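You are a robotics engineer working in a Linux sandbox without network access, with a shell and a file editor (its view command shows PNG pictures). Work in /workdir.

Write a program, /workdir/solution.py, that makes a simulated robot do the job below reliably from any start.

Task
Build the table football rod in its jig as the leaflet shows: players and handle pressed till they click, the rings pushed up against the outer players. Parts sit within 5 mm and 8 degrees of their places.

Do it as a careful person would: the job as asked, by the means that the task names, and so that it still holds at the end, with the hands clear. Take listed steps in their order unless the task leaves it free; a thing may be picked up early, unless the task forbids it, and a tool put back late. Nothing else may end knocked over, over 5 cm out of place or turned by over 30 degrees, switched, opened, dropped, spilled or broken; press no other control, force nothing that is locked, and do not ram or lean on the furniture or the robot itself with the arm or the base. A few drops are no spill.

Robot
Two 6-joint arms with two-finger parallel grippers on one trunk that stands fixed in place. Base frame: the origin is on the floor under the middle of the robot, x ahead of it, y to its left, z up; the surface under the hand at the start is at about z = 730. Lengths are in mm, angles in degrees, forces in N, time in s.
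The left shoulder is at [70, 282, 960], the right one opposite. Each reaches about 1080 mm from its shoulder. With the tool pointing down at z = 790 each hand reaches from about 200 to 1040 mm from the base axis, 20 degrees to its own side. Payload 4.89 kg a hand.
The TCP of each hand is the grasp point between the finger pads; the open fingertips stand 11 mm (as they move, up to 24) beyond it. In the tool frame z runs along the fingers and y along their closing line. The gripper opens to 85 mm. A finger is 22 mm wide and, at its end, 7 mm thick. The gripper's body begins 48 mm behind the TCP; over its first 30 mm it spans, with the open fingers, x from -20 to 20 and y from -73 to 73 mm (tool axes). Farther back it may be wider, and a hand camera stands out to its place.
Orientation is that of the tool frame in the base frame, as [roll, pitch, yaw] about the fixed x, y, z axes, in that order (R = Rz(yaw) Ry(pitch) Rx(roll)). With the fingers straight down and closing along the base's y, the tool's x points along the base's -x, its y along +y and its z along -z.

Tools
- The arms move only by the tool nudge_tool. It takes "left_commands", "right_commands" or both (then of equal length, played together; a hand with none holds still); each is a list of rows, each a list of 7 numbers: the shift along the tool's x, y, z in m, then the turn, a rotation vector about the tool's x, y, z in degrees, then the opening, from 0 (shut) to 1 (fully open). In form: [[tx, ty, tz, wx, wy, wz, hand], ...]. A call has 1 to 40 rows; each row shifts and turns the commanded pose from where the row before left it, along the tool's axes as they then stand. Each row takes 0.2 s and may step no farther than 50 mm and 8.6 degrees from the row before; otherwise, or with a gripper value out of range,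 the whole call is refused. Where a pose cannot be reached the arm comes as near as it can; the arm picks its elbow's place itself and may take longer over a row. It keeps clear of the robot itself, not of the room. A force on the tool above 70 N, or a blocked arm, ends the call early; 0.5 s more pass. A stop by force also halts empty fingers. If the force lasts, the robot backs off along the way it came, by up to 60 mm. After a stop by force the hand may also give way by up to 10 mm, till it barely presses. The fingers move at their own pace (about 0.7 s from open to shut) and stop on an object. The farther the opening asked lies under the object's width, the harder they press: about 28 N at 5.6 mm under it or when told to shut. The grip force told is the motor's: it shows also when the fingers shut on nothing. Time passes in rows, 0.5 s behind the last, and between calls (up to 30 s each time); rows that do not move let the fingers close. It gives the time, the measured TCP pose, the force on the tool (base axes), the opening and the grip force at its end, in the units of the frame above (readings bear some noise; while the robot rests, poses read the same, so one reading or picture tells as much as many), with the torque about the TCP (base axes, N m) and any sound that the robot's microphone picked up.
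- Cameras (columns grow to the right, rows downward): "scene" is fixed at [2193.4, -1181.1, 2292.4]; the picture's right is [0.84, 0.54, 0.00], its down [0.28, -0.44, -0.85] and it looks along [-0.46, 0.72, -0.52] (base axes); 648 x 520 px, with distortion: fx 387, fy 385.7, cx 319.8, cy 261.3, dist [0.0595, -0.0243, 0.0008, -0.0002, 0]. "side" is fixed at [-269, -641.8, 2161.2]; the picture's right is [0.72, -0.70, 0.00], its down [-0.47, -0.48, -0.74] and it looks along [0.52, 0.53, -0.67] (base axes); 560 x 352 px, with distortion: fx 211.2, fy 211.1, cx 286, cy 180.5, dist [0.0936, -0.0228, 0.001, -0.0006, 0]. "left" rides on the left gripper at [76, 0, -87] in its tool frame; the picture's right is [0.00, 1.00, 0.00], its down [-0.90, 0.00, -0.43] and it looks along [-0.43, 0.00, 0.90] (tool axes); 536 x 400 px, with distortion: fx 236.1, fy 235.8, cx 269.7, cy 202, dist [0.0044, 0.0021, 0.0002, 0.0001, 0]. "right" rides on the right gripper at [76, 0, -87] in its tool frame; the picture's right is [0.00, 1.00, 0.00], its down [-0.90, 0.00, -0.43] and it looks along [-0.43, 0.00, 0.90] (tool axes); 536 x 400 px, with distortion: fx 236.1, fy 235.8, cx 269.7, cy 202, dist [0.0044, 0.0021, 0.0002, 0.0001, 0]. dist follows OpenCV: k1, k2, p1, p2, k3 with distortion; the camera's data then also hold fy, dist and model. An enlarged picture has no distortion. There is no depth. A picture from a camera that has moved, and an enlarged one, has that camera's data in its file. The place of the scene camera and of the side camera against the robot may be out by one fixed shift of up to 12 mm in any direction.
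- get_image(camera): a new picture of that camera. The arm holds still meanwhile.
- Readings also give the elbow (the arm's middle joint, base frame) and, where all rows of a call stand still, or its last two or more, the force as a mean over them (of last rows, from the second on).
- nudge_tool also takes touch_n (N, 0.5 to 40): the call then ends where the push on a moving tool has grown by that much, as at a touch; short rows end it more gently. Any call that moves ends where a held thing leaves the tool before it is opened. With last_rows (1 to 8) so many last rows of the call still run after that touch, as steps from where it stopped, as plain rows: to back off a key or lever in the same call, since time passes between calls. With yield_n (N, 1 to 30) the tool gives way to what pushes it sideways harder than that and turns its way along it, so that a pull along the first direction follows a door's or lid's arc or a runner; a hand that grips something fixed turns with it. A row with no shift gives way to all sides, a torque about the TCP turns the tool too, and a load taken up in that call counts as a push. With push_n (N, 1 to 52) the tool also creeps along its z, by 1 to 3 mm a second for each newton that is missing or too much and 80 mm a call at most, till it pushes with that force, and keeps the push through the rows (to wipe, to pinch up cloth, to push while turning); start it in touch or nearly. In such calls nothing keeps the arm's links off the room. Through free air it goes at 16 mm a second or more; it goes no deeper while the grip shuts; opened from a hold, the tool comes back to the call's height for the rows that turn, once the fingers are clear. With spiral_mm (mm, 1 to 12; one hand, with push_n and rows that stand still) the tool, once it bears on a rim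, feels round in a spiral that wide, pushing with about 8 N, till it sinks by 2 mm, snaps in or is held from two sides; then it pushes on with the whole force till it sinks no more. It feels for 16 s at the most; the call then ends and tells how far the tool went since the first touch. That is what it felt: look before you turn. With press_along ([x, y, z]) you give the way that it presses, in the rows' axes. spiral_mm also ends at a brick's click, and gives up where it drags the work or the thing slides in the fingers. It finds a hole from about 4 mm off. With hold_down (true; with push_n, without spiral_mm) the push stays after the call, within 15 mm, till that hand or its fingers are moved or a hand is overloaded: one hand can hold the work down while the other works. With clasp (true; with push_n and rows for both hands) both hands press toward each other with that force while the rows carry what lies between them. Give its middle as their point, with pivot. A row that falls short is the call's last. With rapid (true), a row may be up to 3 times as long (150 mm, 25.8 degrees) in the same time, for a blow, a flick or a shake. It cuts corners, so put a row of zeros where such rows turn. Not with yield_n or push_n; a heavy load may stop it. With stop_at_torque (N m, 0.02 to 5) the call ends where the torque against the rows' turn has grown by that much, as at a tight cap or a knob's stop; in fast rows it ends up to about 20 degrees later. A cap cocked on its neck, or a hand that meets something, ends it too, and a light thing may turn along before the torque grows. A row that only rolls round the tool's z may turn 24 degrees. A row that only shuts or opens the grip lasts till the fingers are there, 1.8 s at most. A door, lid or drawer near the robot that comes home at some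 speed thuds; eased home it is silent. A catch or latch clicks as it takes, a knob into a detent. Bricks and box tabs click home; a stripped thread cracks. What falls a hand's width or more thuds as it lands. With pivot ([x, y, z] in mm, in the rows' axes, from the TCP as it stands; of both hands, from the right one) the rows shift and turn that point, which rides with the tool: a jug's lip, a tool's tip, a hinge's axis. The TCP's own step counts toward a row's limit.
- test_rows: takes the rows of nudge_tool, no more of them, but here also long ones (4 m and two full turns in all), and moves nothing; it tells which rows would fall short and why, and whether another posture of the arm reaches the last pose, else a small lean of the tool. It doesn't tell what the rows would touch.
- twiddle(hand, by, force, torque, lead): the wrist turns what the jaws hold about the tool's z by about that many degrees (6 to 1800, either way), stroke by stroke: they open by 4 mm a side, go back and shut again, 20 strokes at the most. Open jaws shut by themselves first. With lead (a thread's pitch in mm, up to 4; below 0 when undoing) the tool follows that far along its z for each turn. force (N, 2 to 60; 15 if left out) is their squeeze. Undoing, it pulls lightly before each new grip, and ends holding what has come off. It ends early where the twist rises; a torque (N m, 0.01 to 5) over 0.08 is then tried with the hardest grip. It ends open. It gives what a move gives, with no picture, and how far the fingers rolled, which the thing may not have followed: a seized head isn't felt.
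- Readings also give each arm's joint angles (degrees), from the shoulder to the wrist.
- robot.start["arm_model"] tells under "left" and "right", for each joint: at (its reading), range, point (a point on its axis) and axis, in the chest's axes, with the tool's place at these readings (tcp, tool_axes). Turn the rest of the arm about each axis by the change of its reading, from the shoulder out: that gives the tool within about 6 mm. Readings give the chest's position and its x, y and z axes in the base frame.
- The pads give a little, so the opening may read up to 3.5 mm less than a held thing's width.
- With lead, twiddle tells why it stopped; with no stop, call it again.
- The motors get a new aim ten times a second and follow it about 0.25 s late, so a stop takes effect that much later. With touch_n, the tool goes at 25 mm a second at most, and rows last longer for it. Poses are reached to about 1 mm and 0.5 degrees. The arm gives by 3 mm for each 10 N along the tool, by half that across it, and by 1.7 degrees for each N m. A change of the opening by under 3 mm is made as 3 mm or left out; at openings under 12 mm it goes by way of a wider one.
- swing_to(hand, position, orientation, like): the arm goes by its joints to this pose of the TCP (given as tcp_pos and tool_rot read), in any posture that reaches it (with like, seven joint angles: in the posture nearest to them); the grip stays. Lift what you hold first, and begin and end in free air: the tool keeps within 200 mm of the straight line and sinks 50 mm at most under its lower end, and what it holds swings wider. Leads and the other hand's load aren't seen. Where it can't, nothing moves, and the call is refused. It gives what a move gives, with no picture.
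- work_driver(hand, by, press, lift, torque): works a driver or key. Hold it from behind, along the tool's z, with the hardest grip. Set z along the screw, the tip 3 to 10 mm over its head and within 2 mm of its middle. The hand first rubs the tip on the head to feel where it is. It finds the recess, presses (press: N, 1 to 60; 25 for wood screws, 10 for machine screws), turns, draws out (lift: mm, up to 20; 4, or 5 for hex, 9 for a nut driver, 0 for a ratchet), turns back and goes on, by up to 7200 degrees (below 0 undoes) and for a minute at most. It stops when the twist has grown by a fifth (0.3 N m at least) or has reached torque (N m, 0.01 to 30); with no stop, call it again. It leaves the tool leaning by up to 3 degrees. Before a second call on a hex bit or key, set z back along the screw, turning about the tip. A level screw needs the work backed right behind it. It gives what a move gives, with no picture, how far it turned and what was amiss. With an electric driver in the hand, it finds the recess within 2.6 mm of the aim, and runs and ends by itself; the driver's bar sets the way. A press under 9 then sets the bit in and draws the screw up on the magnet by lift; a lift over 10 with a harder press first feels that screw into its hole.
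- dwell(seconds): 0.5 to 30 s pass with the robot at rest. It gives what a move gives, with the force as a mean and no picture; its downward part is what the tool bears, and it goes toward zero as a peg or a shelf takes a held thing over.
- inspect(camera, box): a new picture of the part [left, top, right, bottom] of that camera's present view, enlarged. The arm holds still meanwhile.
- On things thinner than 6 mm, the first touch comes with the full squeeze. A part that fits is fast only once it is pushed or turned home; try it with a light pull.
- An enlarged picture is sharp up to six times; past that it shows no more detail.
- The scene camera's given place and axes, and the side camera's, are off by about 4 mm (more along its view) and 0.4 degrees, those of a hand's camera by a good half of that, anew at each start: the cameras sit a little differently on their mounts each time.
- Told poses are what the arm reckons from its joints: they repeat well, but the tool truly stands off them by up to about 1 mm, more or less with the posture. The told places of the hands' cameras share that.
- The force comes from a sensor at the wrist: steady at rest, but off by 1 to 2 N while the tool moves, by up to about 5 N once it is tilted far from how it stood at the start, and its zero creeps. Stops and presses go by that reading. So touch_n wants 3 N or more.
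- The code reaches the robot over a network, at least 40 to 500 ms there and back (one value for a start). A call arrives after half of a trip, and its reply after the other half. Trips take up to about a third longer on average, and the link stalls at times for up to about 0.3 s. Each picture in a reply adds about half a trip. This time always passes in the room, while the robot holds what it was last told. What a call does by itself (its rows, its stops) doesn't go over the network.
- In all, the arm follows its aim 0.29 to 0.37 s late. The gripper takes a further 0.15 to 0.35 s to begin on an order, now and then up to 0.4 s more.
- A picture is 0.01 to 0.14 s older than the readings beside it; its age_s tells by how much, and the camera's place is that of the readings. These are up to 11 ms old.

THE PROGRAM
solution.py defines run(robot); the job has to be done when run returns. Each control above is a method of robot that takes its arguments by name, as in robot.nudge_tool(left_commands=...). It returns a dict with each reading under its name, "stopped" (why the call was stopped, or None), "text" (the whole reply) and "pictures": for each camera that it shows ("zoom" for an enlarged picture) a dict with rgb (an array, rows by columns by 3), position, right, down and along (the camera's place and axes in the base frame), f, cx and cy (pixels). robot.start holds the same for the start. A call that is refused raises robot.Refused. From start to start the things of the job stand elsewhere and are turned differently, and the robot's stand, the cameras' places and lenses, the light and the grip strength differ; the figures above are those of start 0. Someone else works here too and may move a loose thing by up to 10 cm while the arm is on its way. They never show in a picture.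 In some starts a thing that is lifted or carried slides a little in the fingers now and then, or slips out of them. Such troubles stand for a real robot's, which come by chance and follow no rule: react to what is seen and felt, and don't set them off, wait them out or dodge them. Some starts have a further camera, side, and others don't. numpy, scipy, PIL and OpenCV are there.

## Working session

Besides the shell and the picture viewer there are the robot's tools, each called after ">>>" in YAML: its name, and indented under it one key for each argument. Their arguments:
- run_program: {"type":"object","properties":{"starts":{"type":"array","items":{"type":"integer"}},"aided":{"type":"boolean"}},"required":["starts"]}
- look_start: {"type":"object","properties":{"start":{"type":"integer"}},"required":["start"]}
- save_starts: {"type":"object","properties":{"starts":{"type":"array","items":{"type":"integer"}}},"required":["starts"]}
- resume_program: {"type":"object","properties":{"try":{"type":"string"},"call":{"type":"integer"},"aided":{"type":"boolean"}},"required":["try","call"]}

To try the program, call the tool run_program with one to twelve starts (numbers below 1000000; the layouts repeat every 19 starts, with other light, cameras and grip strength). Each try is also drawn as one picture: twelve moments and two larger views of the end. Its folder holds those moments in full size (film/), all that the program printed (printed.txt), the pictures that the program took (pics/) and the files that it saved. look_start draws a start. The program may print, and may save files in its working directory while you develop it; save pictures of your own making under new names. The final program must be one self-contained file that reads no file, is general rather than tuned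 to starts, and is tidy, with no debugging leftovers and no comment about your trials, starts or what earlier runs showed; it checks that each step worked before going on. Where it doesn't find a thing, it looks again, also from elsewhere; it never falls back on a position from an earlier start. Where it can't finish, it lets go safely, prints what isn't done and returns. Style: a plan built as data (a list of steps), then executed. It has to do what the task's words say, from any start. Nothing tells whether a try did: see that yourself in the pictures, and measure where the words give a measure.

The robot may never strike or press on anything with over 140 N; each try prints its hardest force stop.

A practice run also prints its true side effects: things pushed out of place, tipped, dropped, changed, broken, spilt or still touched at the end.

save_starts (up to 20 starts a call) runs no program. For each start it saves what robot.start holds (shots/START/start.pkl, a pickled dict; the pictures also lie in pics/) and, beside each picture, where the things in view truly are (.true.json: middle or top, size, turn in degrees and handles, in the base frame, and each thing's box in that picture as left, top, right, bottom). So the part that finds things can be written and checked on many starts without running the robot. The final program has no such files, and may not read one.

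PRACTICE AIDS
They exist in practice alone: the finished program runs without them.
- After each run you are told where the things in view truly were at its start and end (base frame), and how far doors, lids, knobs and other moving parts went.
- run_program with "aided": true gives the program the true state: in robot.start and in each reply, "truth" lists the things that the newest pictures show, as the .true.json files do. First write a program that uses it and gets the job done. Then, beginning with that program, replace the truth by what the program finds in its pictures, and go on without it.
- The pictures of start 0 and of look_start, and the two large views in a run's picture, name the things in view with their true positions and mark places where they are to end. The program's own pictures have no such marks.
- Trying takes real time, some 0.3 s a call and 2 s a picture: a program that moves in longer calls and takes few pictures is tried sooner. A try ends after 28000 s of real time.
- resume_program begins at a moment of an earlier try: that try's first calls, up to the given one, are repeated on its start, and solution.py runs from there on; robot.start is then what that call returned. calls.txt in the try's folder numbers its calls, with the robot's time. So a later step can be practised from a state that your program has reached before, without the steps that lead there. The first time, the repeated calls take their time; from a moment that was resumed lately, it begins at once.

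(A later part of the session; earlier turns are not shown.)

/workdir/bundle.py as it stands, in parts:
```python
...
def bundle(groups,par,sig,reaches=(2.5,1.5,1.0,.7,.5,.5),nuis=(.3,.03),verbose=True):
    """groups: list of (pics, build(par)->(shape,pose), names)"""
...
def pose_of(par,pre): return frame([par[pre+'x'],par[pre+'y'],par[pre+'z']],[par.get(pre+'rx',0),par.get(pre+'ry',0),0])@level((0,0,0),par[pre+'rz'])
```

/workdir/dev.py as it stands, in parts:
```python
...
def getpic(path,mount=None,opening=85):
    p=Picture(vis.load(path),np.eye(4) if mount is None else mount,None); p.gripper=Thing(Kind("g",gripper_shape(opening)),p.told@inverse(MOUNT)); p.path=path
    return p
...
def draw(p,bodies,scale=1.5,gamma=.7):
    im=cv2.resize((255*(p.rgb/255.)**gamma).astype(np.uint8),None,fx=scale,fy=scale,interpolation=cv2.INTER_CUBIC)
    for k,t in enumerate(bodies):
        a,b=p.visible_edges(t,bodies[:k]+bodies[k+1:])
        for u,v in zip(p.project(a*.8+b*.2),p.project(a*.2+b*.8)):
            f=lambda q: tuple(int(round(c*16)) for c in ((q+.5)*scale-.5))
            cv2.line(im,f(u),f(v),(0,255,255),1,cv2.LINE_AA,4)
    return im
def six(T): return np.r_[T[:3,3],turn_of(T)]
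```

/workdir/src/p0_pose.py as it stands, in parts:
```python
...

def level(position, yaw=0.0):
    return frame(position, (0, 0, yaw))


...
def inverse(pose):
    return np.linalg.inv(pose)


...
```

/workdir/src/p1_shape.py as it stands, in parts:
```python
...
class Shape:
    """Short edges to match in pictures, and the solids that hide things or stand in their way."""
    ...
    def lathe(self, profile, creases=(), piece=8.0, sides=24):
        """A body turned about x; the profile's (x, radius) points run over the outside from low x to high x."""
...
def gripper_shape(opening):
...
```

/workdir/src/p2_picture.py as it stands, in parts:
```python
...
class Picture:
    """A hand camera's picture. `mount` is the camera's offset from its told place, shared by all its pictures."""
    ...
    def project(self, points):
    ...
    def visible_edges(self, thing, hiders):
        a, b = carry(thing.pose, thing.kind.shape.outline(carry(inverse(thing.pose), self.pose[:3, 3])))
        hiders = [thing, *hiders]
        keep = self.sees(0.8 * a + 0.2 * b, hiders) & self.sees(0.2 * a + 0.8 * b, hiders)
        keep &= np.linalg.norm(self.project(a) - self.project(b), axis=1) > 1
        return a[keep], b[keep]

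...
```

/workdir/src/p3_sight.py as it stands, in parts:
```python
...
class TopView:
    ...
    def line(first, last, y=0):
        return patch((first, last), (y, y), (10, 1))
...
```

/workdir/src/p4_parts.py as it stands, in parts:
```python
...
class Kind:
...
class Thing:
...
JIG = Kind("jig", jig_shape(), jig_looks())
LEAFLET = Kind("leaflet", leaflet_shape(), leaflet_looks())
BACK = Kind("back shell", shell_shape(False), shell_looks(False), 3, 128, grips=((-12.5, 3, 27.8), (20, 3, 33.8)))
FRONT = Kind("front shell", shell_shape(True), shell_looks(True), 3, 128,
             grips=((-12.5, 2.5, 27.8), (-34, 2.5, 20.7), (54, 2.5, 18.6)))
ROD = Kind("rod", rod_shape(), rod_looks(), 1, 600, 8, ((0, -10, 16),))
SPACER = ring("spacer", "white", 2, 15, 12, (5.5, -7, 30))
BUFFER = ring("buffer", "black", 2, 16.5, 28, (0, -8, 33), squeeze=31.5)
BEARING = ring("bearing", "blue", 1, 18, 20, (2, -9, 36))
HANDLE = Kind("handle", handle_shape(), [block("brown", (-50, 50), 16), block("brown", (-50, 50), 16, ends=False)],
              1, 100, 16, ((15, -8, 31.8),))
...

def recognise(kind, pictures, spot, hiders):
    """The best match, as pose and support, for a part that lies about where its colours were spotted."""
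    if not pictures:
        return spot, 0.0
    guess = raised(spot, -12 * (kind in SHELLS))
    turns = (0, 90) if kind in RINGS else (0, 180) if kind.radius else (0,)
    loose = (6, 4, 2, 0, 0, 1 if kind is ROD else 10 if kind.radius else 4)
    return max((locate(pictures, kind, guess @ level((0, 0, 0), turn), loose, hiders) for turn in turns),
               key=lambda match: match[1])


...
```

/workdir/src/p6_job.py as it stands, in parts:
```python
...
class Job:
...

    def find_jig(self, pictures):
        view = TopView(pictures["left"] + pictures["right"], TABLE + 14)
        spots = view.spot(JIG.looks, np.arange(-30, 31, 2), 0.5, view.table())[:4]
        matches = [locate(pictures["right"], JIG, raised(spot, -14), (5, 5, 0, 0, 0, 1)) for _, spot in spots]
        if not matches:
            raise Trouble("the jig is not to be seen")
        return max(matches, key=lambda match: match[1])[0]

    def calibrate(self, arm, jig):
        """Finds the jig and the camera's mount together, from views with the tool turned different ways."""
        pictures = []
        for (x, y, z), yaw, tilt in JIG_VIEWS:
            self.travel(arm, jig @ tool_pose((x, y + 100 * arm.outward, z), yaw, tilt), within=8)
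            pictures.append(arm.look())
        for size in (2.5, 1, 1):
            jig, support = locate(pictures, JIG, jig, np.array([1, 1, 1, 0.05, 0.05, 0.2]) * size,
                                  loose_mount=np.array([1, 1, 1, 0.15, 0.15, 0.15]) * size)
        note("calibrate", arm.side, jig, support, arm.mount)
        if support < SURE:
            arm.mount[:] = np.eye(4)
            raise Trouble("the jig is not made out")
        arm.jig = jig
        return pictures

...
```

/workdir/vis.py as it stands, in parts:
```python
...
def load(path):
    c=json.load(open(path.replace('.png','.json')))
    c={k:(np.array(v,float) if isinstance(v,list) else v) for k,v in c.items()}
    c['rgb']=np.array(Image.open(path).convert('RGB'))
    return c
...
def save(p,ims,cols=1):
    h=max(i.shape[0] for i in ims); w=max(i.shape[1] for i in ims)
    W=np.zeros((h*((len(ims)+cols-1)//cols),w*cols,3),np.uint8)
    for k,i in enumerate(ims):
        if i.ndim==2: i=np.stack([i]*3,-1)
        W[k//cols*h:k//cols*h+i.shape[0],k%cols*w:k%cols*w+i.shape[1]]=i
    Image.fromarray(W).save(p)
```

```bash
cd /workdir && sed -n '20,200p' runs/020_start1/printed.txt | cut -c1-150; ls runs/020_start1
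```

```text
STEP lay the left back shell
look back shell (-0.2 0.7 0.0 | 0.0 0.0 0.0) 0.77
look back shell (-0.3 -0.0 -0.0 | 0.0 0.0 -0.2) 0.69
grasp left (382.3 323.4 756.7 | 43.2 174.5 0.4) 27.90 at (392.8 317.8 729.7 | 0.0 0.0 -27.9)
load back shell (0.4 -0.4 -0.1 | -0.0 0.1 0.0) 0.74 wide (1.2 -0.3 -1.3 | -0.0 -0.4 0.1) 0.70
target (0.8 0.0 -0.2 | -0.0 0.0 -0.0) 0.69
  near (-0.3 -0.6 0.3 | 0.5 -0.3 -0.2)
  near (-0.5 0.3 0.3 | -0.1 0.1 0.3)
  near (0.1 0.1 -0.3 | -0.1 0.2 -0.2)
seat (-0.4 0.1 -0.5 | 0.2 0.1 0.1) [0.0 -0.3 0.5]
confirm back shell (0.0 0.0 -0.5 | 0.0 -1.1 -0.1) 0.62
STEP lay the middle back shell
look back shell (-0.3 -0.7 0.0 | 0.0 0.0 0.1) 0.98
look back shell (0.7 0.6 0.0 | 0.0 0.0 -0.0) 0.89
grasp right (345.5 -194.3 757.6 | 114.7 -123.4 15.1) 33.90 at (343.4 -220.8 728.9 | 0.0 0.0 85.5)
load back shell (-0.4 -0.1 -0.0 | -0.0 0.2 0.2) 0.91 wide (-0.4 -0.1 0.0 | -0.0 0.4 0.2) 0.91
target (0.1 0.3 0.3 | -0.0 0.0 0.0) 0.88
  near (-0.1 0.5 -0.3 | 0.4 0.1 0.2)
  near (-0.1 -0.5 -0.2 | -0.1 -0.0 -0.4)
  near (-0.0 0.4 -0.0 | -0.1 -0.0 0.0)
seat (-0.1 -0.2 0.2 | -0.1 -0.0 0.0) [-0.1 0.5 1.1]
confirm back shell (0.2 0.2 -0.0 | -0.0 0.0 -0.5) 0.83
STEP lay the right back shell
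look back shell (0.4 1.3 0.0 | 0.0 0.0 0.4) 0.96
look back shell (0.1 0.2 0.0 | 0.0 0.0 0.0) 0.95
Trouble in 'lay the right back shell': the fingers missed the back shell
STEP lay the right back shell
look back shell (-0.2 -0.2 0.0 | 0.0 0.0 0.0) 0.95
look back shell (0.1 -0.0 0.0 | 0.0 0.0 0.0) 0.91
grasp right (570.4 -425.5 755.8 | -178.9 -19.9 -0.5) 27.90 at (557.7 -427.6 728.9 | -0.0 -0.0 -167.3)
load back shell (-0.8 0.5 -0.0 | 0.0 -0.1 -0.2) 0.78 wide (-1.0 0.5 0.2 | -0.0 -0.3 -0.2) 0.74
target (0.3 0.2 -0.3 | -0.0 0.0 0.0) 0.76
  near (-0.1 0.1 0.4 | 0.1 -0.2 -0.1)
  near (-0.3 -0.0 -0.2 | 0.0 0.3 -0.1)
  near (0.1 0.1 -0.2 | -0.3 -0.2 0.3)
seat (0.3 0.4 -4.0 | -0.2 0.0 0.2) [-0.5 0.2 0.6]
load back shell (-0.3 -0.1 0.0 | -0.0 -0.1 0.1) 0.74 wide (-0.2 -0.1 -0.3 | -0.0 -0.6 0.1) 0.74
target (0.1 0.2 0.0 | -0.0 0.0 0.0) 0.72
  near (-0.2 -0.3 -0.5 | 0.3 -0.2 0.1)
  near (0.5 -0.0 0.4 | -0.3 -0.2 0.1)
  near (-0.3 -0.1 0.6 | 0.1 0.2 -0.2)
seat (-0.3 -0.1 -3.1 | 0.0 0.2 -0.2) [0.7 -0.1 -0.5]
load back shell (0.5 0.2 -0.1 | -0.0 0.1 0.0) 0.78 wide (0.6 0.1 -0.6 | -0.0 -0.7 0.0) 0.67
target (0.2 0.2 -0.1 | -0.0 0.0 0.0) 0.71
  near (-0.4 -0.3 0.1 | 0.0 0.1 -0.2)
  near (0.4 -0.1 -0.2 | 0.0 0.2 -0.2)
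  near (0.3 0.2 -0.5 | 0.2 -0.3 0.1)
seat (0.4 -0.0 -3.7 | 0.2 -0.0 0.1) [-0.3 -0.5 0.3]
load back shell (-0.2 -0.5 -0.1 | 0.0 0.1 0.2) 0.78 wide (-0.2 -0.5 -0.5 | 0.0 -0.8 0.2) 0.70
target (0.2 -0.3 -0.2 | -0.0 0.0 0.0) 0.73
  near (0.0 -0.0 -0.1 | 0.2 0.0 0.0)
  near (-0.2 -0.1 0.3 | 0.2 0.0 0.0)
  near (-0.1 -0.1 -0.4 | -0.3 0.0 0.0)
seat (-0.4 -0.2 -4.7 | -0.2 -0.5 0.0) [0.0 -0.3 0.4]
load back shell (0.2 0.1 0.1 | -0.0 -0.1 -0.1) 0.79 wide (0.0 0.2 0.8 | -0.0 -1.5 -0.0) 0.78
target (0.1 0.1 -0.1 | -0.0 0.0 0.0) 0.67
  near (0.2 0.5 -0.1 | 0.2 0.2 0.1)
  near (0.4 -0.5 0.2 | -0.3 0.1 -0.4)
  near (-0.6 0.1 -0.3 | -0.2 -0.3 0.1)
seat (-0.1 0.0 0.2 | 0.2 0.1 0.1) [-0.1 -0.2 -0.3]
confirm back shell (-0.2 0.0 1.0 | -0.0 -0.2 -0.6) 0.75
STEP make room for the rod
STEP lay the rod
look rod (0.5 0.1 0.9 | 0.0 0.0 0.0) 0.99
look rod (-0.1 -0.3 -0.5 | 0.0 0.0 -0.1) 0.93
grasp right (629.5 -81.4 771.2 | 121.0 120.8 12.8) 15.60 at (631.9 -81.1 757.2 | -0.0 -0.0 -90.2)
load rod (-0.2 0.0 -0.0 | 0.0 -0.0 -0.1) 0.87 wide (0.0 0.0 -0.2 | 0.0 -0.5 -0.1) 0.87
target (-0.0 0.2 0.2 | -0.0 -0.0 0.0) 0.85
  near (0.1 0.2 0.3 | -0.2 0.0 0.2)
  near (0.1 -0.1 0.4 | 0.4 0.0 -0.3)
  near (-0.0 -0.1 -0.4 | -0.2 -0.1 0.2)
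seat (0.2 -0.0 0.2 | -0.2 0.0 0.2) [0.3 0.5 -2.2]
confirm rod (-0.1 0.3 -0.3 | -0.0 -0.0 -0.1) 0.99
STEP lay the left front shell
look front shell (0.4 -0.6 0.0 | 0.0 0.0 0.1) 0.89
look front shell (-0.1 -0.1 -0.0 | 0.0 0.0 0.1) 0.90
grasp left (325.4 119.6 756.4 | -139.1 113.8 -0.2) 27.90 at (323.4 132.3 729.7 | 0.0 0.0 101.5)
load front shell (-0.2 -0.2 -0.1 | 0.0 -0.0 -0.0) 0.71 wide (0.3 -0.1 -1.0 | 0.0 -0.4 0.1) 0.68
target (0.5 0.0 -0.0 | 0.0 0.0 0.1) 0.70
  near (-0.1 -0.2 -0.5 | -0.1 0.1 0.1)
  near (-0.5 0.0 0.3 | -0.1 0.1 0.1)
  near (-0.1 -0.2 -0.0 | 0.4 0.2 -0.4)
seat (0.4 -0.2 -1.3 | -0.0 -0.5 -0.4) [0.2 0.0 1.7]
confirm front shell (-0.6 -0.3 1.4 | 0.0 -1.1 0.3) 0.65
STEP press the left front shell
press 1.29 True 0.09
STEP lay the middle front shell
look front shell (0.4 1.0 0.0 | 0.0 0.0 0.4) 0.89
look front shell (-0.1 -0.2 0.0 | 0.0 0.0 -0.0) 0.89
grasp left (305.1 -87.5 756.4 | -126.4 127.5 -0.0) 27.90 at (305.2 -75.3 729.7 | 0.0 0.0 89.3)
load front shell (-0.2 -0.2 -0.1 | 0.0 -0.1 -0.5) 0.74 wide (0.4 -0.1 -1.1 | 0.0 -1.1 -0.4) 0.72
target (-0.2 -0.0 -0.1 | -0.0 -0.0 0.1) 0.66
  near (0.0 0.4 -0.2 | 0.1 0.1 -0.3)
  near (0.2 -0.5 -0.1 | 0.2 -0.4 0.2)
  near (-0.3 -0.1 -0.0 | -0.4 0.0 0.2)
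seat (-0.9 -0.3 -1.5 | 0.1 0.0 -0.3) [0.1 0.0 1.6]
confirm front shell (-0.1 -0.5 1.4 | -0.0 -1.0 0.4) 0.77
STEP press the middle front shell
press 0.99 True -0.01
STEP lay the right front shell
look front shell (1.0 -0.3 0.0 | 0.0 0.0 0.2) 0.96
look front shell (0.2 0.2 0.0 | 0.0 0.0 -0.0) 0.93
grasp right (328.5 -498.1 755.3 | -139.0 114.4 -0.0) 20.70 at (321.9 -464.9 728.9 | 0.0 0.0 101.4)
load front shell (-1.1 0.2 -0.1 | -0.0 -0.1 -0.2) 0.92 wide (-0.6 0.1 -0.6 | -0.0 -1.1 -0.2) 0.92
target (0.2 0.1 -0.0 | -0.0 -0.0 -0.2) 0.78
  near (0.3 -0.2 -0.2 | 0.2 0.3 -0.0)
  near (-0.0 0.0 0.5 | -0.3 -0.3 -0.0)
  near (0.1 0.1 0.5 | -0.2 -0.1 -0.0)
seat (-0.3 0.1 -1.2 | -0.2 -0.2 -0.0) [0.1 -0.5 0.6]
confirm front shell (0.4 0.1 1.3 | -0.0 -0.2 0.1) 0.93
STEP press the right front shell
press 2.34 True 1.24
STEP thread the left spacer
look spacer (0.0 0.4 0.7 | 0.0 0.0 -1.2) 0.93
look spacer (-0.3 0.1 -0.1 | 0.0 0.0 -0.1) 0.94
grasp left (570.7 153.8 768.1 | -127.2 127.0 0.0) 30.00 at (570.2 147.9 750.1 | 0.0 0.0 90.0)
load spacer (-0.2 1.1 -0.1 | 0.0 0.0 0.1) 0.90 wide (0.4 1.1 -1.0 | -0.0 0.6 0.0) 0.92
rod (-0.7 -0.5 -0.0 | 0.0 -0.0 -0.0) 0.87
enter 0 0 False (5.3 0.4 -0.9 | 0.3 -0.0 -0.1) [0.3 2.3 1.7]
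load spacer (-0.1 0.5 -0.1 | 0.0 0.1 0.0) 0.91 wide (0.4 0.5 -0.9 | -0.0 0.7 0.0) 0.91
rod (1.9 -1.1 -0.0 | 0.0 -0.0 -0.0) 0.93
enter 0 0 True (1.5 -0.3 0.4 | 0.3 0.2 -0.0) [0.3 1.0 -0.1]
load spacer (0.3 -0.2 -0.1 | 0.0 0.1 0.0) 0.89 wide (0.6 -0.2 -0.6 | 0.0 0.5 0.0) 0.89
rod (2.0 -1.1 -0.0 | 0.0 -0.0 -0.0) 0.99
enter 0 1 False (5.0 -0.7 -0.3 | -0.2 0.2 0.1) [-0.4 0.3 -0.2]
slide False (1.5 -0.5 0.0 | 0.3 -0.2 -0.0) [-0.2 3.5 0.3]
confirm spacer (2.2 -1.3 0.0 | -0.0 -0.0 -0.0) 0.98
STEP thread the left buffer
look buffer (0.5 1.7 0.5 | 0.0 0.0 1.4) 0.79
look buffer (-0.3 -0.3 0.2 | 0.0 0.0 -0.1) 0.77
grasp left (571.4 -74.3 767.2 | -128.6 125.9 0.1) 33.30 at (571.0 -74.5 751.0 | 0.0 0.0 91.4)
load buffer (0.1 0.3 -0.0 | 0.0 0.0 -0.0) 0.61 wide (0.8 0.7 -1.5 | 0.0 0.3 0.1) 0.62
rod (1.4 1.1 -0.0 | 0.0 -0.0 -0.0) 0.92
enter 0 0 False (6.5 0.2 -0.1 | 0.2 -0.2 -0.2) [0.1 0.1 0.6]
slide False (0.9 0.4 -0.6 | -0.4 -0.0 0.2) [-0.9 1.4 0.7]
confirm buffer (-0.3 0.8 -0.3 | 0.0 0.0 0.0) 0.85
STEP thread the right spacer
look spacer (0.0 -2.7 -0.7 | 0.0 0.0 0.8) 0.92
look spacer (-0.1 -0.1 -0.1 | 0.0 0.0 -0.0) 0.86
grasp right (572.2 68.0 767.0 | 127.5 127.0 -0.1) 30.00 at (572.5 73.4 749.8 | 0.0 0.0 89.9)
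load spacer (-0.1 -0.1 -0.1 | -0.0 0.0 0.0) 0.94 wide (0.1 -0.1 -0.4 | 0.0 0.4 0.0) 0.94
rod (2.4 1.2 0.0 | -0.0 -0.0 -0.0) 0.99
enter 0 0 False (5.8 0.0 -0.4 | -0.1 -0.1 0.1) [0.2 0.0 -0.2]
slide True (-8.0 -0.8 -0.5 | -0.0 0.0 0.1) [0.3 0.2 0.9]
confirm spacer (0.7 0.6 0.1 | 0.0 0.0 -0.0) 0.72
STEP thread the right buffer
look buffer (0.3 -0.6 1.2 | 0.0 0.0 -1.1) 0.82
look buffer (-0.1 0.0 -0.2 | 0.0 0.0 -0.6) 0.73
grasp right (572.5 -139.7 767.7 | 129.3 125.1 -0.3) 33.60 at (572.7 -139.6 751.6 | 0.0 0.0 88.2)
load buffer (-0.5 0.4 -0.1 | 0.0 -0.1 -0.2) 0.58 wide (1.3 0.1 -2.8 | 0.0 -1.5 0.2) 0.58
rod (1.9 1.1 0.0 | -0.0 -0.0 -0.0) 1.00
enter 0 0 False (5.1 -0.6 0.6 | 0.2 -0.1 -0.3) [-0.7 -2.0 -0.8]
load buffer (0.5 -0.5 -0.1 | -0.0 0.1 0.1) 0.57 wide (1.5 -0.2 -1.9 | 0.0 0.8 0.1) 0.58
rod (-1.5 0.9 -0.0 | -0.0 -0.0 -0.0) 0.93
enter 0 0 False (6.3 1.0 -0.5 | -0.0 -0.0 0.2) [-0.5 -0.7 0.2]
slide False (0.5 -0.2 -0.9 | -0.0 0.1 -0.1) [0.2 -1.2 1.3]
confirm buffer (-0.0 0.6 -0.3 | 0.0 -0.0 0.1) 0.99
STEP thread the bearing
look bearing (-0.2 -1.1 0.5 | 0.0 0.0 2.9) 0.97
look bearing (-0.1 -0.1 -0.4 | 0.0 0.0 -0.0) 0.96
grasp right (572.6 2.6 768.1 | -127.5 -126.8 -0.2) 36.00 at (572.9 4.1 752.7 | 0.0 0.0 89.8)
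load bearing (-0.3 0.4 0.0 | 0.0 0.0 0.0) 0.90 wide (-0.3 0.4 0.1 | -0.0 -0.0 0.0) 0.90
rod (-1.3 1.7 -0.0 | -0.0 -0.0 -0.0) 1.00
enter 0 0 False (7.2 0.8 0.0 | -0.2 -0.1 -0.5) [0.1 -0.9 0.7]
slide False (0.5 0.7 -0.4 | -0.4 -0.0 0.1) [0.8 -6.3 1.1]
confirm bearing (0.1 -0.7 -0.5 | -0.0 -0.0 -0.0) 0.94
STEP put the handle on
look handle (-0.6 0.7 1.2 | 0.0 0.0 0.1) 0.86
look handle (0.1 0.4 0.0 | 0.0 0.0 -0.1) 0.87
grasp right (572.5 -270.5 767.6 | 126.6 127.3 -0.2) 32.10 at (572.4 -256.0 751.6 | -0.0 -0.0 -90.0)
load handle (-0.4 0.2 -1.7 | -0.0 0.1 -0.1) 0.89 wide (-0.4 0.2 -1.7 | -0.0 0.1 -0.1) 0.97
rod (-1.7 1.9 0.0 | -0.0 -0.0 -0.0) 0.99
enter 0 0 False (5.9 0.9 -0.2 | -0.3 0.3 -0.2) [0.3 0.0 -0.4]
slide False (0.7 -0.6 0.2 | 0.2 -0.1 -0.2) [0.6 -4.4 0.3]
confirm handle (0.0 0.4 0.4 | 0.0 0.0 0.1) 0.91
STEP press the handle home
gap handle (-0.5 1.1 0.2 | -0.2 -0.1 0.3) 0.90 0.00
gap handle (-1.7 1.6 0.7 | -0.2 -0.6 0.2) 0.92 0.00
STEP push the right rings up
gap bearing (0.5 0.0 -0.5 | 0.4 -0.0 -0.2) 0.94 0.84
STEP push the left rings up
calls.txt
film
film.png
log.pkl
pics
printed.txt
solution.py
```

View /workdir/runs/020_start1/film.png

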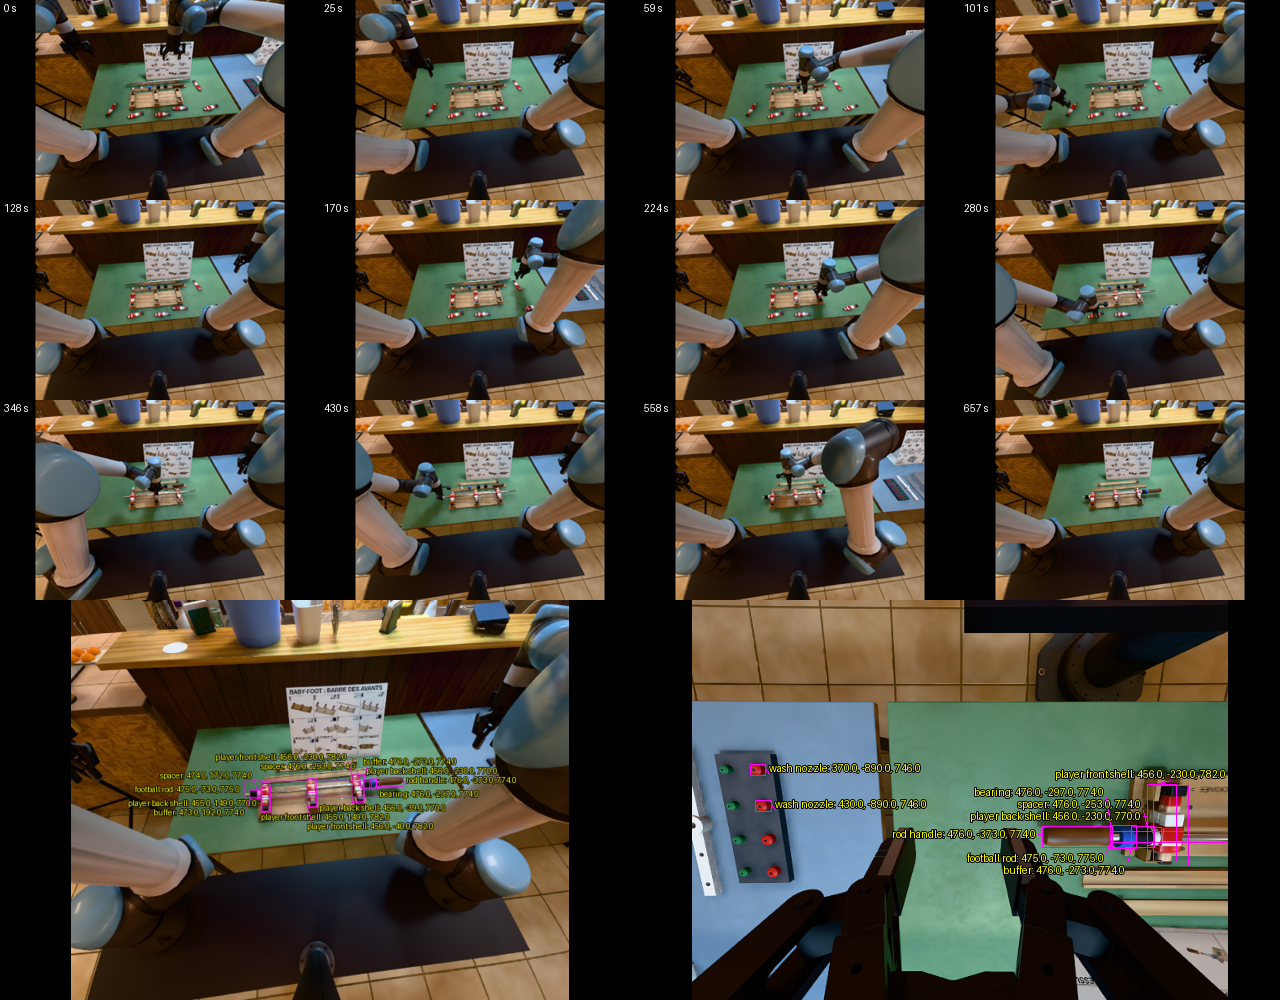

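```bash
cd /workdir && cat > rp.py <<'EOF'
from dev import *
import pickle
KINDS={k.name:k for k in (JIG,LEAFLET,BACK,FRONT,ROD,SPACER,BUFFER,BEARING,HANDLE)}
class Run:
    def __init__(s,name):
        s.dir=glob.glob(f'runs/{name}*')[0]; s.log=pickle.load(open(s.dir+'/log.pkl','rb'))
        s.files=[(f,json.load(open(f))) for f in sorted(glob.glob(s.dir+'/pics/*.json')) if 'true' not in f]
    def pic(s,rec):
        told,centre,mount,tool,w=rec
        c=[f for f,j in s.files if np.abs(np.array(j['position'])-told[:3,3]).max()<.01 and abs(j['cx']-centre[0])<.01 and abs(j['cy']-centre[1])<.01]
        p=Picture(vis.load(c[-1].replace('.json','.png')),mount.copy(),Thing(Kind('g',gripper_shape(w)),tool)); p.path=c[-1]; return p
    def args(s,i):
        e=s.log[i]; return [s.pic(r) for r in e['pics']],KINDS[e['kind']],e['guess'],e['loose'],[Thing(KINDS[k],T) for k,T in e['hiders']]
    def list(s,by=None):
        for i,e in enumerate(s.log):
            if e['by'] not in ('recognise','<genexpr>','find_jig','calibrate') and (by is None or e['by'] in by): print(i,e['by'],e['kind'],os.path.basename(s.pic(e['pics'][0]).path),six(inverse(e['guess'])@e['out'][0]),round(e['out'][1],2))
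    def show(s,i,scale=1.5,more=()):
        pics,kind,guess,loose,hid=s.args(i); p=pics[0]
        im=cv2.resize((255*(p.rgb/255.)**.7).astype(np.uint8),None,fx=scale,fy=scale,interpolation=cv2.INTER_CUBIC)
        for j,col in zip((i,*more),((0,255,255),(255,255,0),(255,0,255))):
            _,kind,_,_,hid=s.args(j)
            a,b=p.visible_edges(Thing(kind,s.log[j]['out'][0]),hid)
            for u,v in zip(p.project(a*.8+b*.2),p.project(a*.2+b*.8)):
                f=lambda q: tuple(int(round(c*16)) for c in ((q+.5)*scale-.5))
                cv2.line(im,f(u),f(v),col,1,cv2.LINE_AA,4)
        return im
EOF
python3 -c "
from rp import *
R=Run('020'); R.list()" | head -40
```

```text
47 take back shell 049_zoom.json [-0.25  0.74  0.    0.    0.    0.04] 0.77
48 take back shell 052_zoom.json [-0.31 -0.02 -0.01  0.    0.   -0.18] 0.69
49 find_load back shell 059_left.json [ 0.42 -0.39 -0.14 -0.    0.14  0.02] 0.74
50 find_load back shell 059_left.json [ 1.23 -0.32 -1.33 -0.   -0.37  0.08] 0.7
51 lay jig 059_left.json [ 0.78  0.03 -0.23 -0.    0.   -0.01] 0.69
52 confirm back shell 073_left.json [ 0.03  0.04 -0.51  0.   -1.14 -0.13] 0.62
53 take back shell 078_zoom.json [-0.25 -0.7   0.    0.    0.    0.08] 0.98
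54 take back shell 082_zoom.json [ 0.74  0.64  0.    0.    0.   -0.05] 0.89
55 find_load back shell 089_right.json [-0.39 -0.09 -0.02 -0.    0.21  0.23] 0.91
56 find_load back shell 089_right.json [-0.41 -0.07  0.03 -0.    0.38  0.22] 0.91
57 lay jig 089_right.json [ 0.13  0.27  0.28 -0.    0.    0.01] 0.88
58 confirm back shell 100_right.json [ 0.23  0.21 -0.02 -0.    0.02 -0.47] 0.83
59 take back shell 104_zoom.json [0.42 1.33 0.   0.   0.   0.4 ] 0.96
60 take back shell 107_zoom.json [0.12 0.25 0.   0.   0.   0.04] 0.95
61 take back shell 118_zoom.json [-0.21 -0.25  0.    0.    0.    0.  ] 0.95
62 take back shell 121_zoom.json [ 0.13 -0.03  0.03  0.    0.    0.  ] 0.91
63 find_load back shell 128_right.json [-0.78  0.52 -0.01  0.   -0.15 -0.2 ] 0.78
64 find_load back shell 128_right.json [-1.04  0.54  0.21 -0.   -0.28 -0.16] 0.74
65 lay jig 128_right.json [ 0.25  0.2  -0.26 -0.    0.    0.01] 0.76
66 find_load back shell 136_right.json [-0.28 -0.06  0.03 -0.   -0.13  0.09] 0.74
67 find_load back shell 136_right.json [-0.19 -0.08 -0.25 -0.   -0.6   0.1 ] 0.74
68 lay jig 136_right.json [ 0.04  0.23  0.03 -0.    0.    0.  ] 0.72
69 find_load back shell 144_right.json [ 0.55  0.18 -0.07 -0.    0.11  0.01] 0.78
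70 find_load back shell 144_right.json [ 0.65  0.15 -0.61 -0.   -0.67  0.02] 0.67
71 lay jig 144_right.json [ 0.23  0.19 -0.07 -0.    0.    0.  ] 0.71
72 find_load back shell 153_right.json [-0.16 -0.53 -0.07  0.    0.05  0.18] 0.78
73 find_load back shell 153_right.json [-0.17 -0.54 -0.47  0.   -0.76  0.19] 0.7
74 lay jig 153_right.json [ 0.15 -0.3  -0.22 -0.    0.    0.01] 0.73
75 find_load back shell 161_right.json [ 0.16  0.13  0.08 -0.   -0.1  -0.08] 0.79
76 find_load back shell 161_right.json [ 0.04  0.18  0.8  -0.   -1.52 -0.03] 0.78
77 lay jig 161_right.json [ 0.12  0.11 -0.06 -0.    0.    0.  ] 0.67
78 confirm back shell 171_right.json [-0.15  0.    1.01 -0.   -0.22 -0.62] 0.75
79 take rod 174_zoom.json [0.45 0.07 0.93 0.   0.   0.03] 0.99
80 take rod 177_zoom.json [-0.13 -0.33 -0.45  0.    0.   -0.08] 0.93
81 find_load rod 184_right.json [-0.2   0.   -0.03  0.   -0.02 -0.07] 0.87
82 find_load rod 184_right.json [ 0.02  0.03 -0.16  0.   -0.53 -0.08] 0.87
83 lay jig 184_right.json [ 0.22  0.01  0.18 -0.    0.    0.01] 0.85
84 confirm rod 193_right.json [-0.09  0.33 -0.26 -0.   -0.   -0.09] 0.99
85 take front shell 197_zoom.json [ 0.4  -0.63  0.    0.    0.    0.14] 0.89
86 take front shell 200_zoom.json [-0.14 -0.11 -0.01  0.    0.    0.1 ] 0.9Exception ignored on flushing sys.stdout:
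BrokenPipeError: [Errno 32] Broken pipe
```

```bash
cd /workdir && python3 -c "
from rp import *
R=Run('020'); vis.save('v/a.png',[R.show(60),R.show(63,1.5,[65]),R.show(49,1.5,[51]),R.show(55,1.5,[57])],2)"
```

```text
(no output)
```

View /workdir/v/a.png

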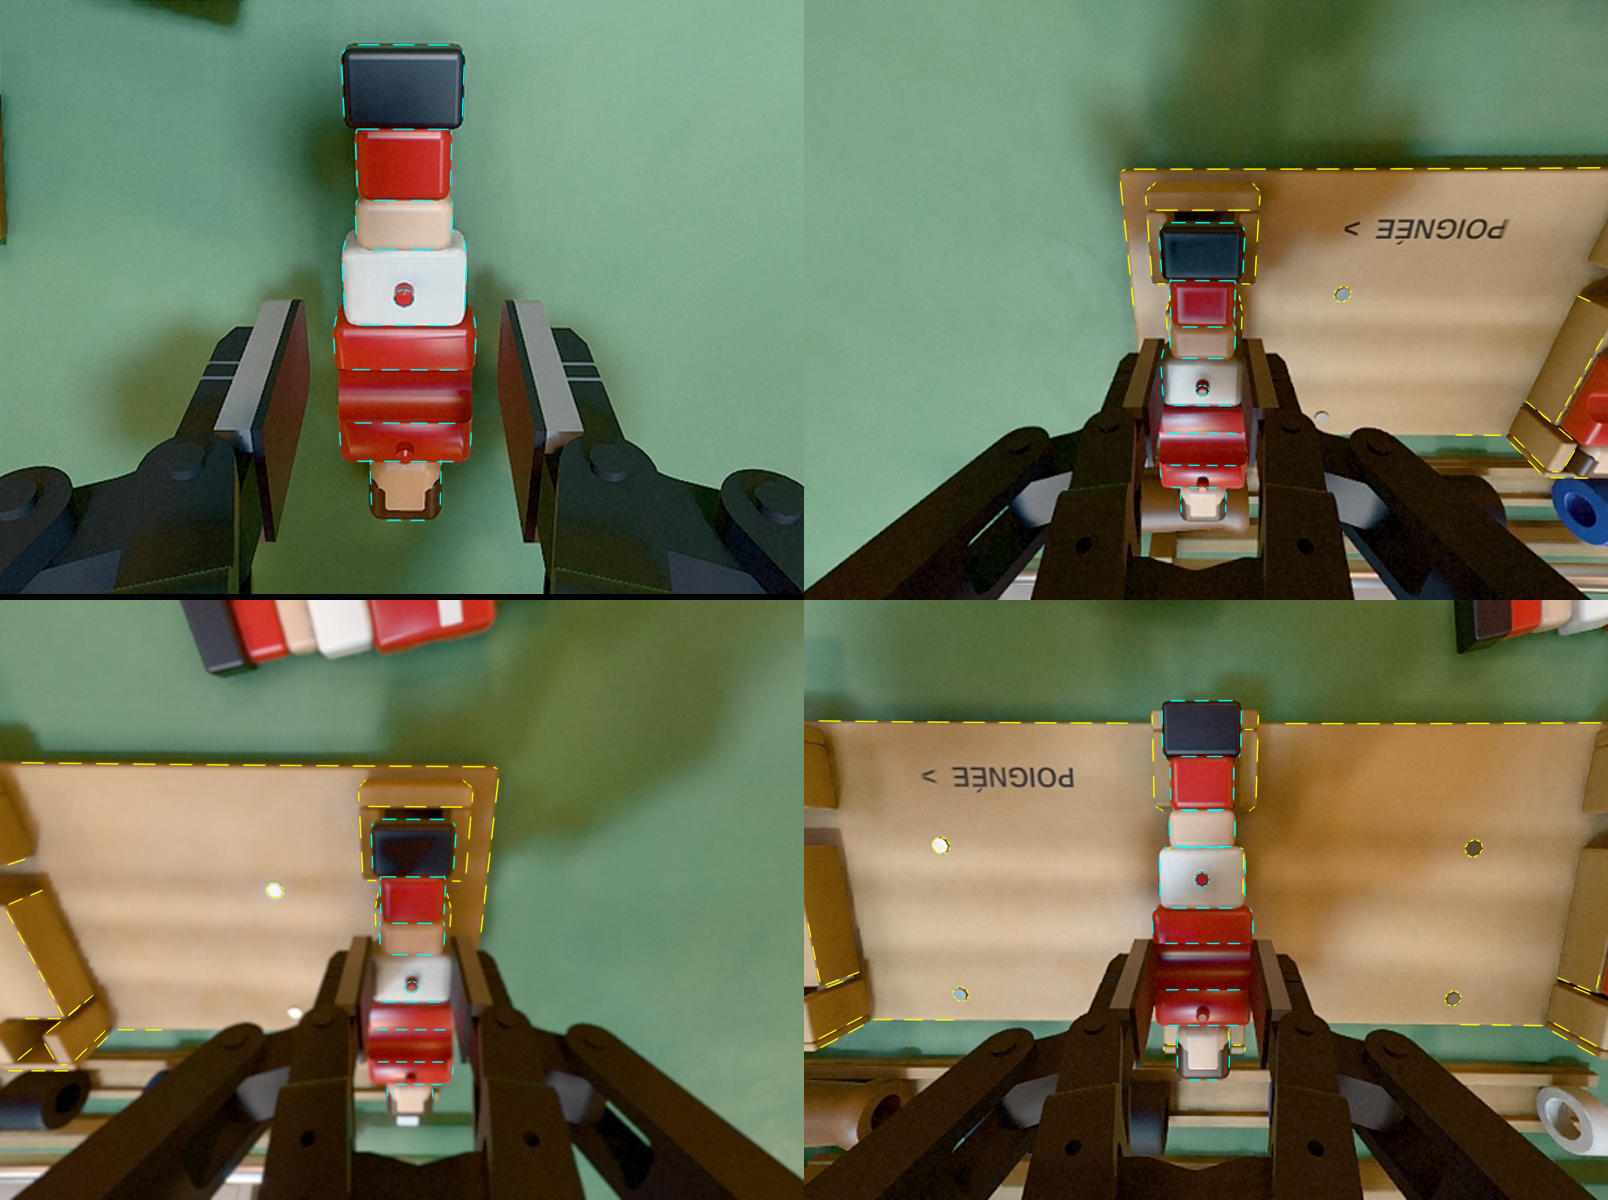

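```bash
cd /workdir && cat > fit5.py <<'EOF'
from bundle import *
import pickle
P='runs/013_start1/pics/'
def pics(ns): return [getpic(glob.glob(P+'%03d_*.png'%n)[0]) for n in ns]
r=pickle.load(open('fit3.pkl','rb'))
par={f'm{k}':r[f'm{k}'] for k in range(6)}; sig={}
def ringb(pre,R,L,pos):
    def build(p):
        g=lambda k:p[pre+k]; h=g('L')/2; c=g('c'); b=g('b'); R=g('R')
        return Shape().lathe([(1-h,b),(-h,b),(-h,R-c),(c-h,R),(h-c,R),(h,R-c),(h,b),(h-1,b)],creases=(1,6),piece=5.3,sides=32),pose_of(p,pre)
    build.prefix=pre
    for k,v,s in (('R',R,1),('L',L,.5),('c',.7,.25),('b',9.1,1),('x',pos[0],2),('y',pos[1],2),('z',pos[2],2),('rz',90,2),('ry',0,.3),('rx',0,1e-3)): par[pre+k]=v; sig[pre+k]=s
    return build
G=[(pics([147,152]),ringb('S',15,12,(572,73.4,749))),(pics([156,161]),ringb('E',18,20,(572.5,4.1,753))),(pics([166,170]),ringb('U',16.7,28,(572.5,-74.5,751)))]
r=bundle(G,par,sig,reaches=(2,1.5,1,.7,.5,.5),nuis=(.15,.02))
vis.save('v/a.png',[draw(p,[Thing(Kind('',b(r)[0]),b(r)[1])],1.2) for ps,b in G for p in ps],3)
EOF
time python3 fit5.py
```

```text
n 343 median |r| 0.013
SR=15.07(0.05) SL=12.13(0.05) Sc=0.78(0.06) Sb=9.18(0.04) Sx=571.98(0.13) Sy=73.27(0.15) Sz=749.01(0.47) Srz=89.94(0.09) Sry=-0.04(0.30) Srx=0.00(0.00) ER=18.05(0.06) EL=20.12(0.07) Ec=0.71(0.06) Eb=9.19(0.04) Ex=572.32(0.12) Ey=4.33(0.14) Ez=752.43(0.45) Erz=90.01(0.08) Ery=0.02(0.30) Erx=-0.00(0.00) UR=16.45(0.05) UL=28.10(0.09) Uc=0.50(0.06) Ub=8.46(0.05) Ux=572.33(0.12) Uy=-74.79(0.14) Uz=751.17(0.46) Urz=89.96(0.09) Ury=-0.03(0.29) Urx=-0.00(0.00)
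   147_zoom.png 51 0.02 [ 0.06 -0.12  0.01  0.01  0.    0.  ]
   152_zoom.png 68 0.01 [-0.12 -0.04 -0.05  0.   -0.01 -0.  ]
   156_zoom.png 38 0.02 [-0.01 -0.01 -0.03  0.    0.   -0.  ]
   161_zoom.png 72 0.01 [-0.01 -0.01  0.03  0.   -0.    0.  ]
   166_zoom.png 40 0.01 [ 0.04 -0.08 -0.04  0.    0.    0.  ]
   170_zoom.png 74 0.02 [-0.08 -0.06  0.02  0.   -0.   -0.  ]
real	0m8.119s
user	0m8.709s
sys	0m0.213s
```

View /workdir/v/a.png

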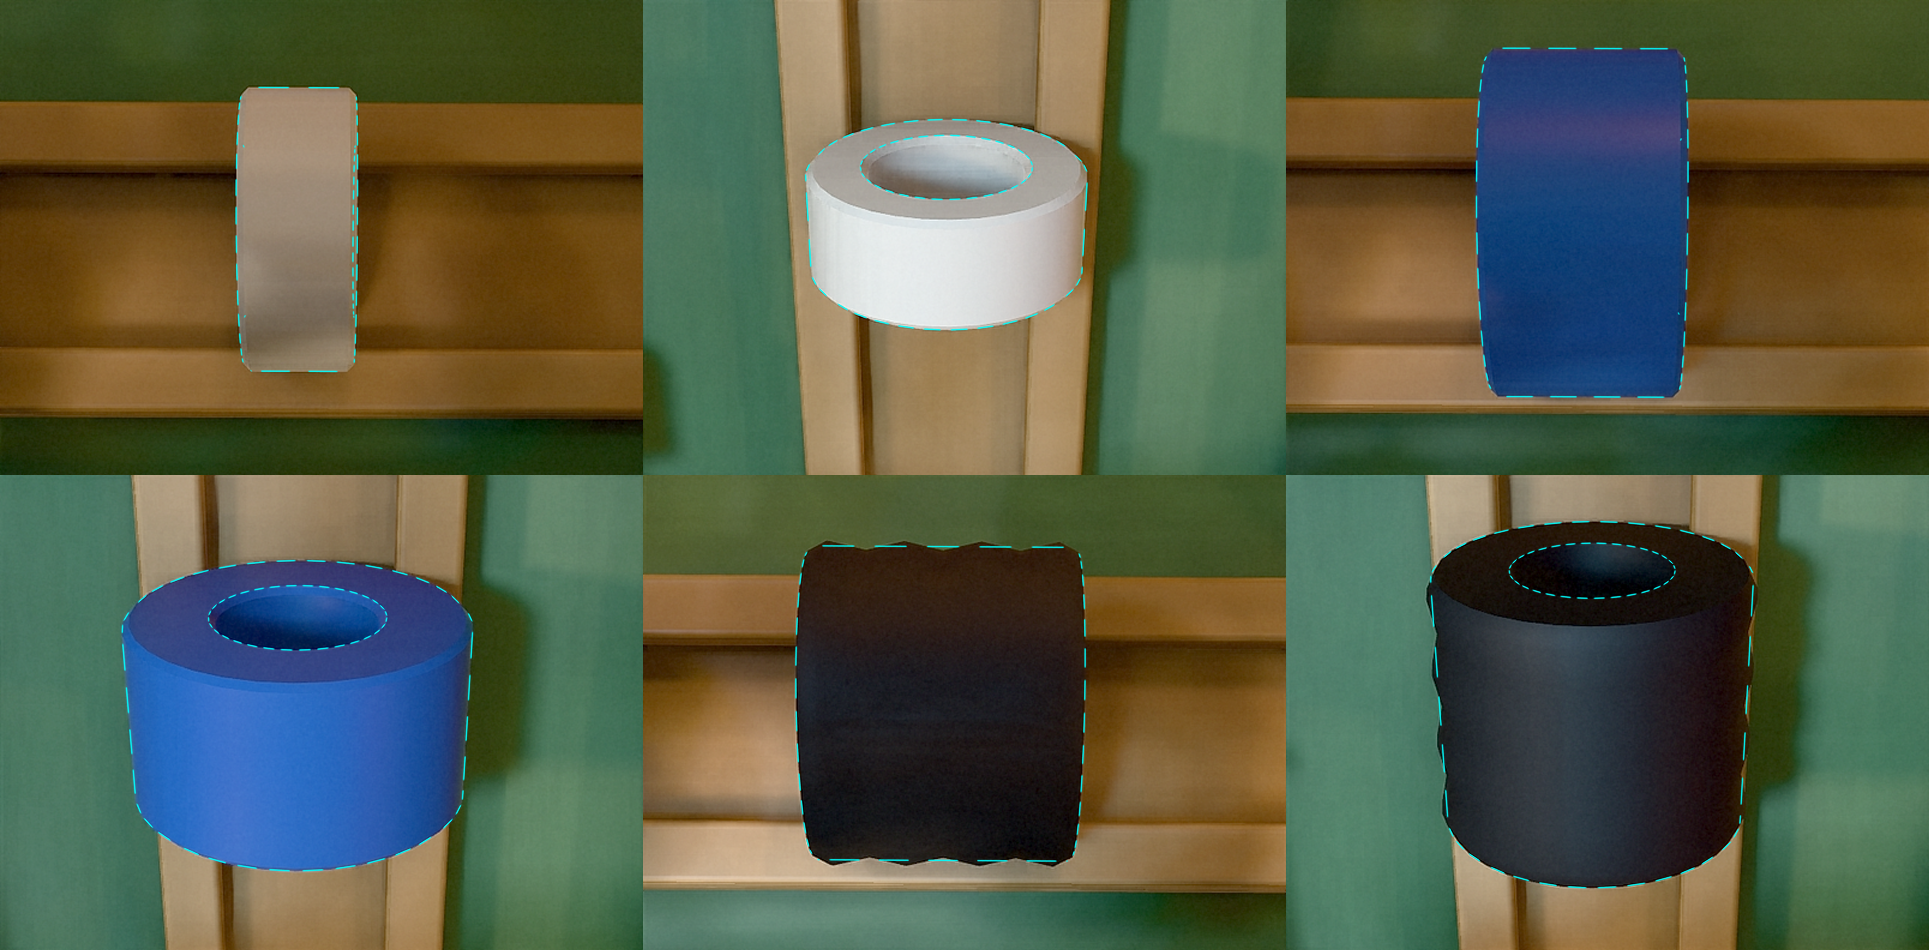

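```bash
cd /workdir && cat > fit6.py <<'EOF'
from bundle import *
import pickle
P='runs/013_start1/pics/'
def pics(ns): return [getpic(glob.glob(P+'%03d_*.png'%n)[0]) for n in ns]
r=pickle.load(open('fit3.pkl','rb'))
par={f'm{k}':r[f'm{k}'] for k in range(6)}; sig={}
def add(pre,items):
    for k,v,s in items: par[pre+k]=v; sig[pre+k]=s
def buf(p):
    g=lambda k:p['U'+k]; h=g('L')/2; b=g('b')
    return Shape().lathe([(1-h,b),(-h,b),*[(x,g('R1') if k%2 else g('R0')) for k,x in enumerate(np.linspace(-h,h,9))],(h,b),(h-1,b)],creases=(1,11),piece=5.3,sides=40),pose_of(p,'U')
buf.prefix='U'; add('U',(('R0',16,1),('R1',17,1),('L',28,.5),('b',8.5,1),('x',572.3,1),('y',-74.8,1),('z',751.3,1),('rz',90,1)))
XS=[-50,-46,-40,-34,-28,-20,-10,0,10,25,40,47,50]; RS=[15,16.2,15.5,13.4,13.8,14.3,14.9,15.5,16,15.9,15.6,13.5,10.3]
def han(p):
    g=lambda k:p['H'+k]
    return Shape().lathe([(-49,g('b')),(g('x0'),g('b')),*[(g(f'x{k}'),g(f'r{k}')) for k in range(len(XS))],(g(f'x{len(XS)-1}'),0)],creases=(1,),piece=3.3,sides=40),pose_of(p,'H')
han.prefix='H'; add('H',(('b',8.6,1),('x',572.3,1),('y',-255.7,1),('z',750.2,.2),('rz',-90,1)))
for k,(x,rr) in enumerate(zip(XS,RS)): add('H',((f'x{k}',x,.1 if k in(0,12) else 1.5),(f'r{k}',rr,1)))
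G=[(pics([166,170]),buf),(pics([175,179]),han)]
r=bundle(G,par,sig,reaches=(2,1.5,1,1,.7,.5,.5),nuis=(.15,.02))
vis.save('v/a.png',[draw(p,[Thing(Kind('',b(r)[0]),b(r)[1])],1.6) for ps,b in G for p in ps],2)
EOF
time python3 fit6.py
```

```text
n 372 median |r| 0.026
UR0=16.02(0.05) UR1=16.97(0.06) UL=28.07(0.08) Ub=8.46(0.04) Ux=572.35(0.12) Uy=-74.79(0.14) Uz=751.16(0.42) Urz=89.97(0.08) Hb=8.41(0.03) Hx=571.90(0.12) Hy=-255.47(0.15) Hz=750.13(0.16) Hrz=-90.06(0.03) Hx0=-49.89(0.09) Hr0=14.98(0.06) Hx1=-46.93(0.43) Hr1=16.25(0.08) Hx2=-41.57(0.60) Hr2=16.04(0.14) Hx3=-33.95(0.37) Hr3=13.64(0.08) Hx4=-28.06(1.47) Hr4=13.91(0.10) Hx5=-20.04(1.49) Hr5=14.41(0.11) Hx6=-10.01(1.49) Hr6=14.97(0.10) Hx7=0.00(1.49) Hr7=15.52(0.11) Hx8=10.00(1.14) Hr8=16.14(0.06) Hx9=25.14(1.41) Hr9=16.20(0.06) Hx10=40.49(0.58) Hr10=15.82(0.08) Hx11=47.36(0.80) Hr11=13.78(0.35) Hx12=49.90(0.09) Hr12=12.35(0.24)
   166_zoom.png 54 0.01 [ 0.03 -0.09 -0.03  0.    0.    0.  ]
   170_zoom.png 112 0.02 [-0.09 -0.05  0.    0.   -0.   -0.  ]
   175_zoom.png 102 0.04 [-0.15  0.04 -0.   -0.   -0.01  0.  ]
   179_zoom.png 104 0.03 [-0.03 -0.09 -0.12  0.01  0.   -0.  ]
real	0m34.085s
user	0m34.855s
sys	0m0.173s
```

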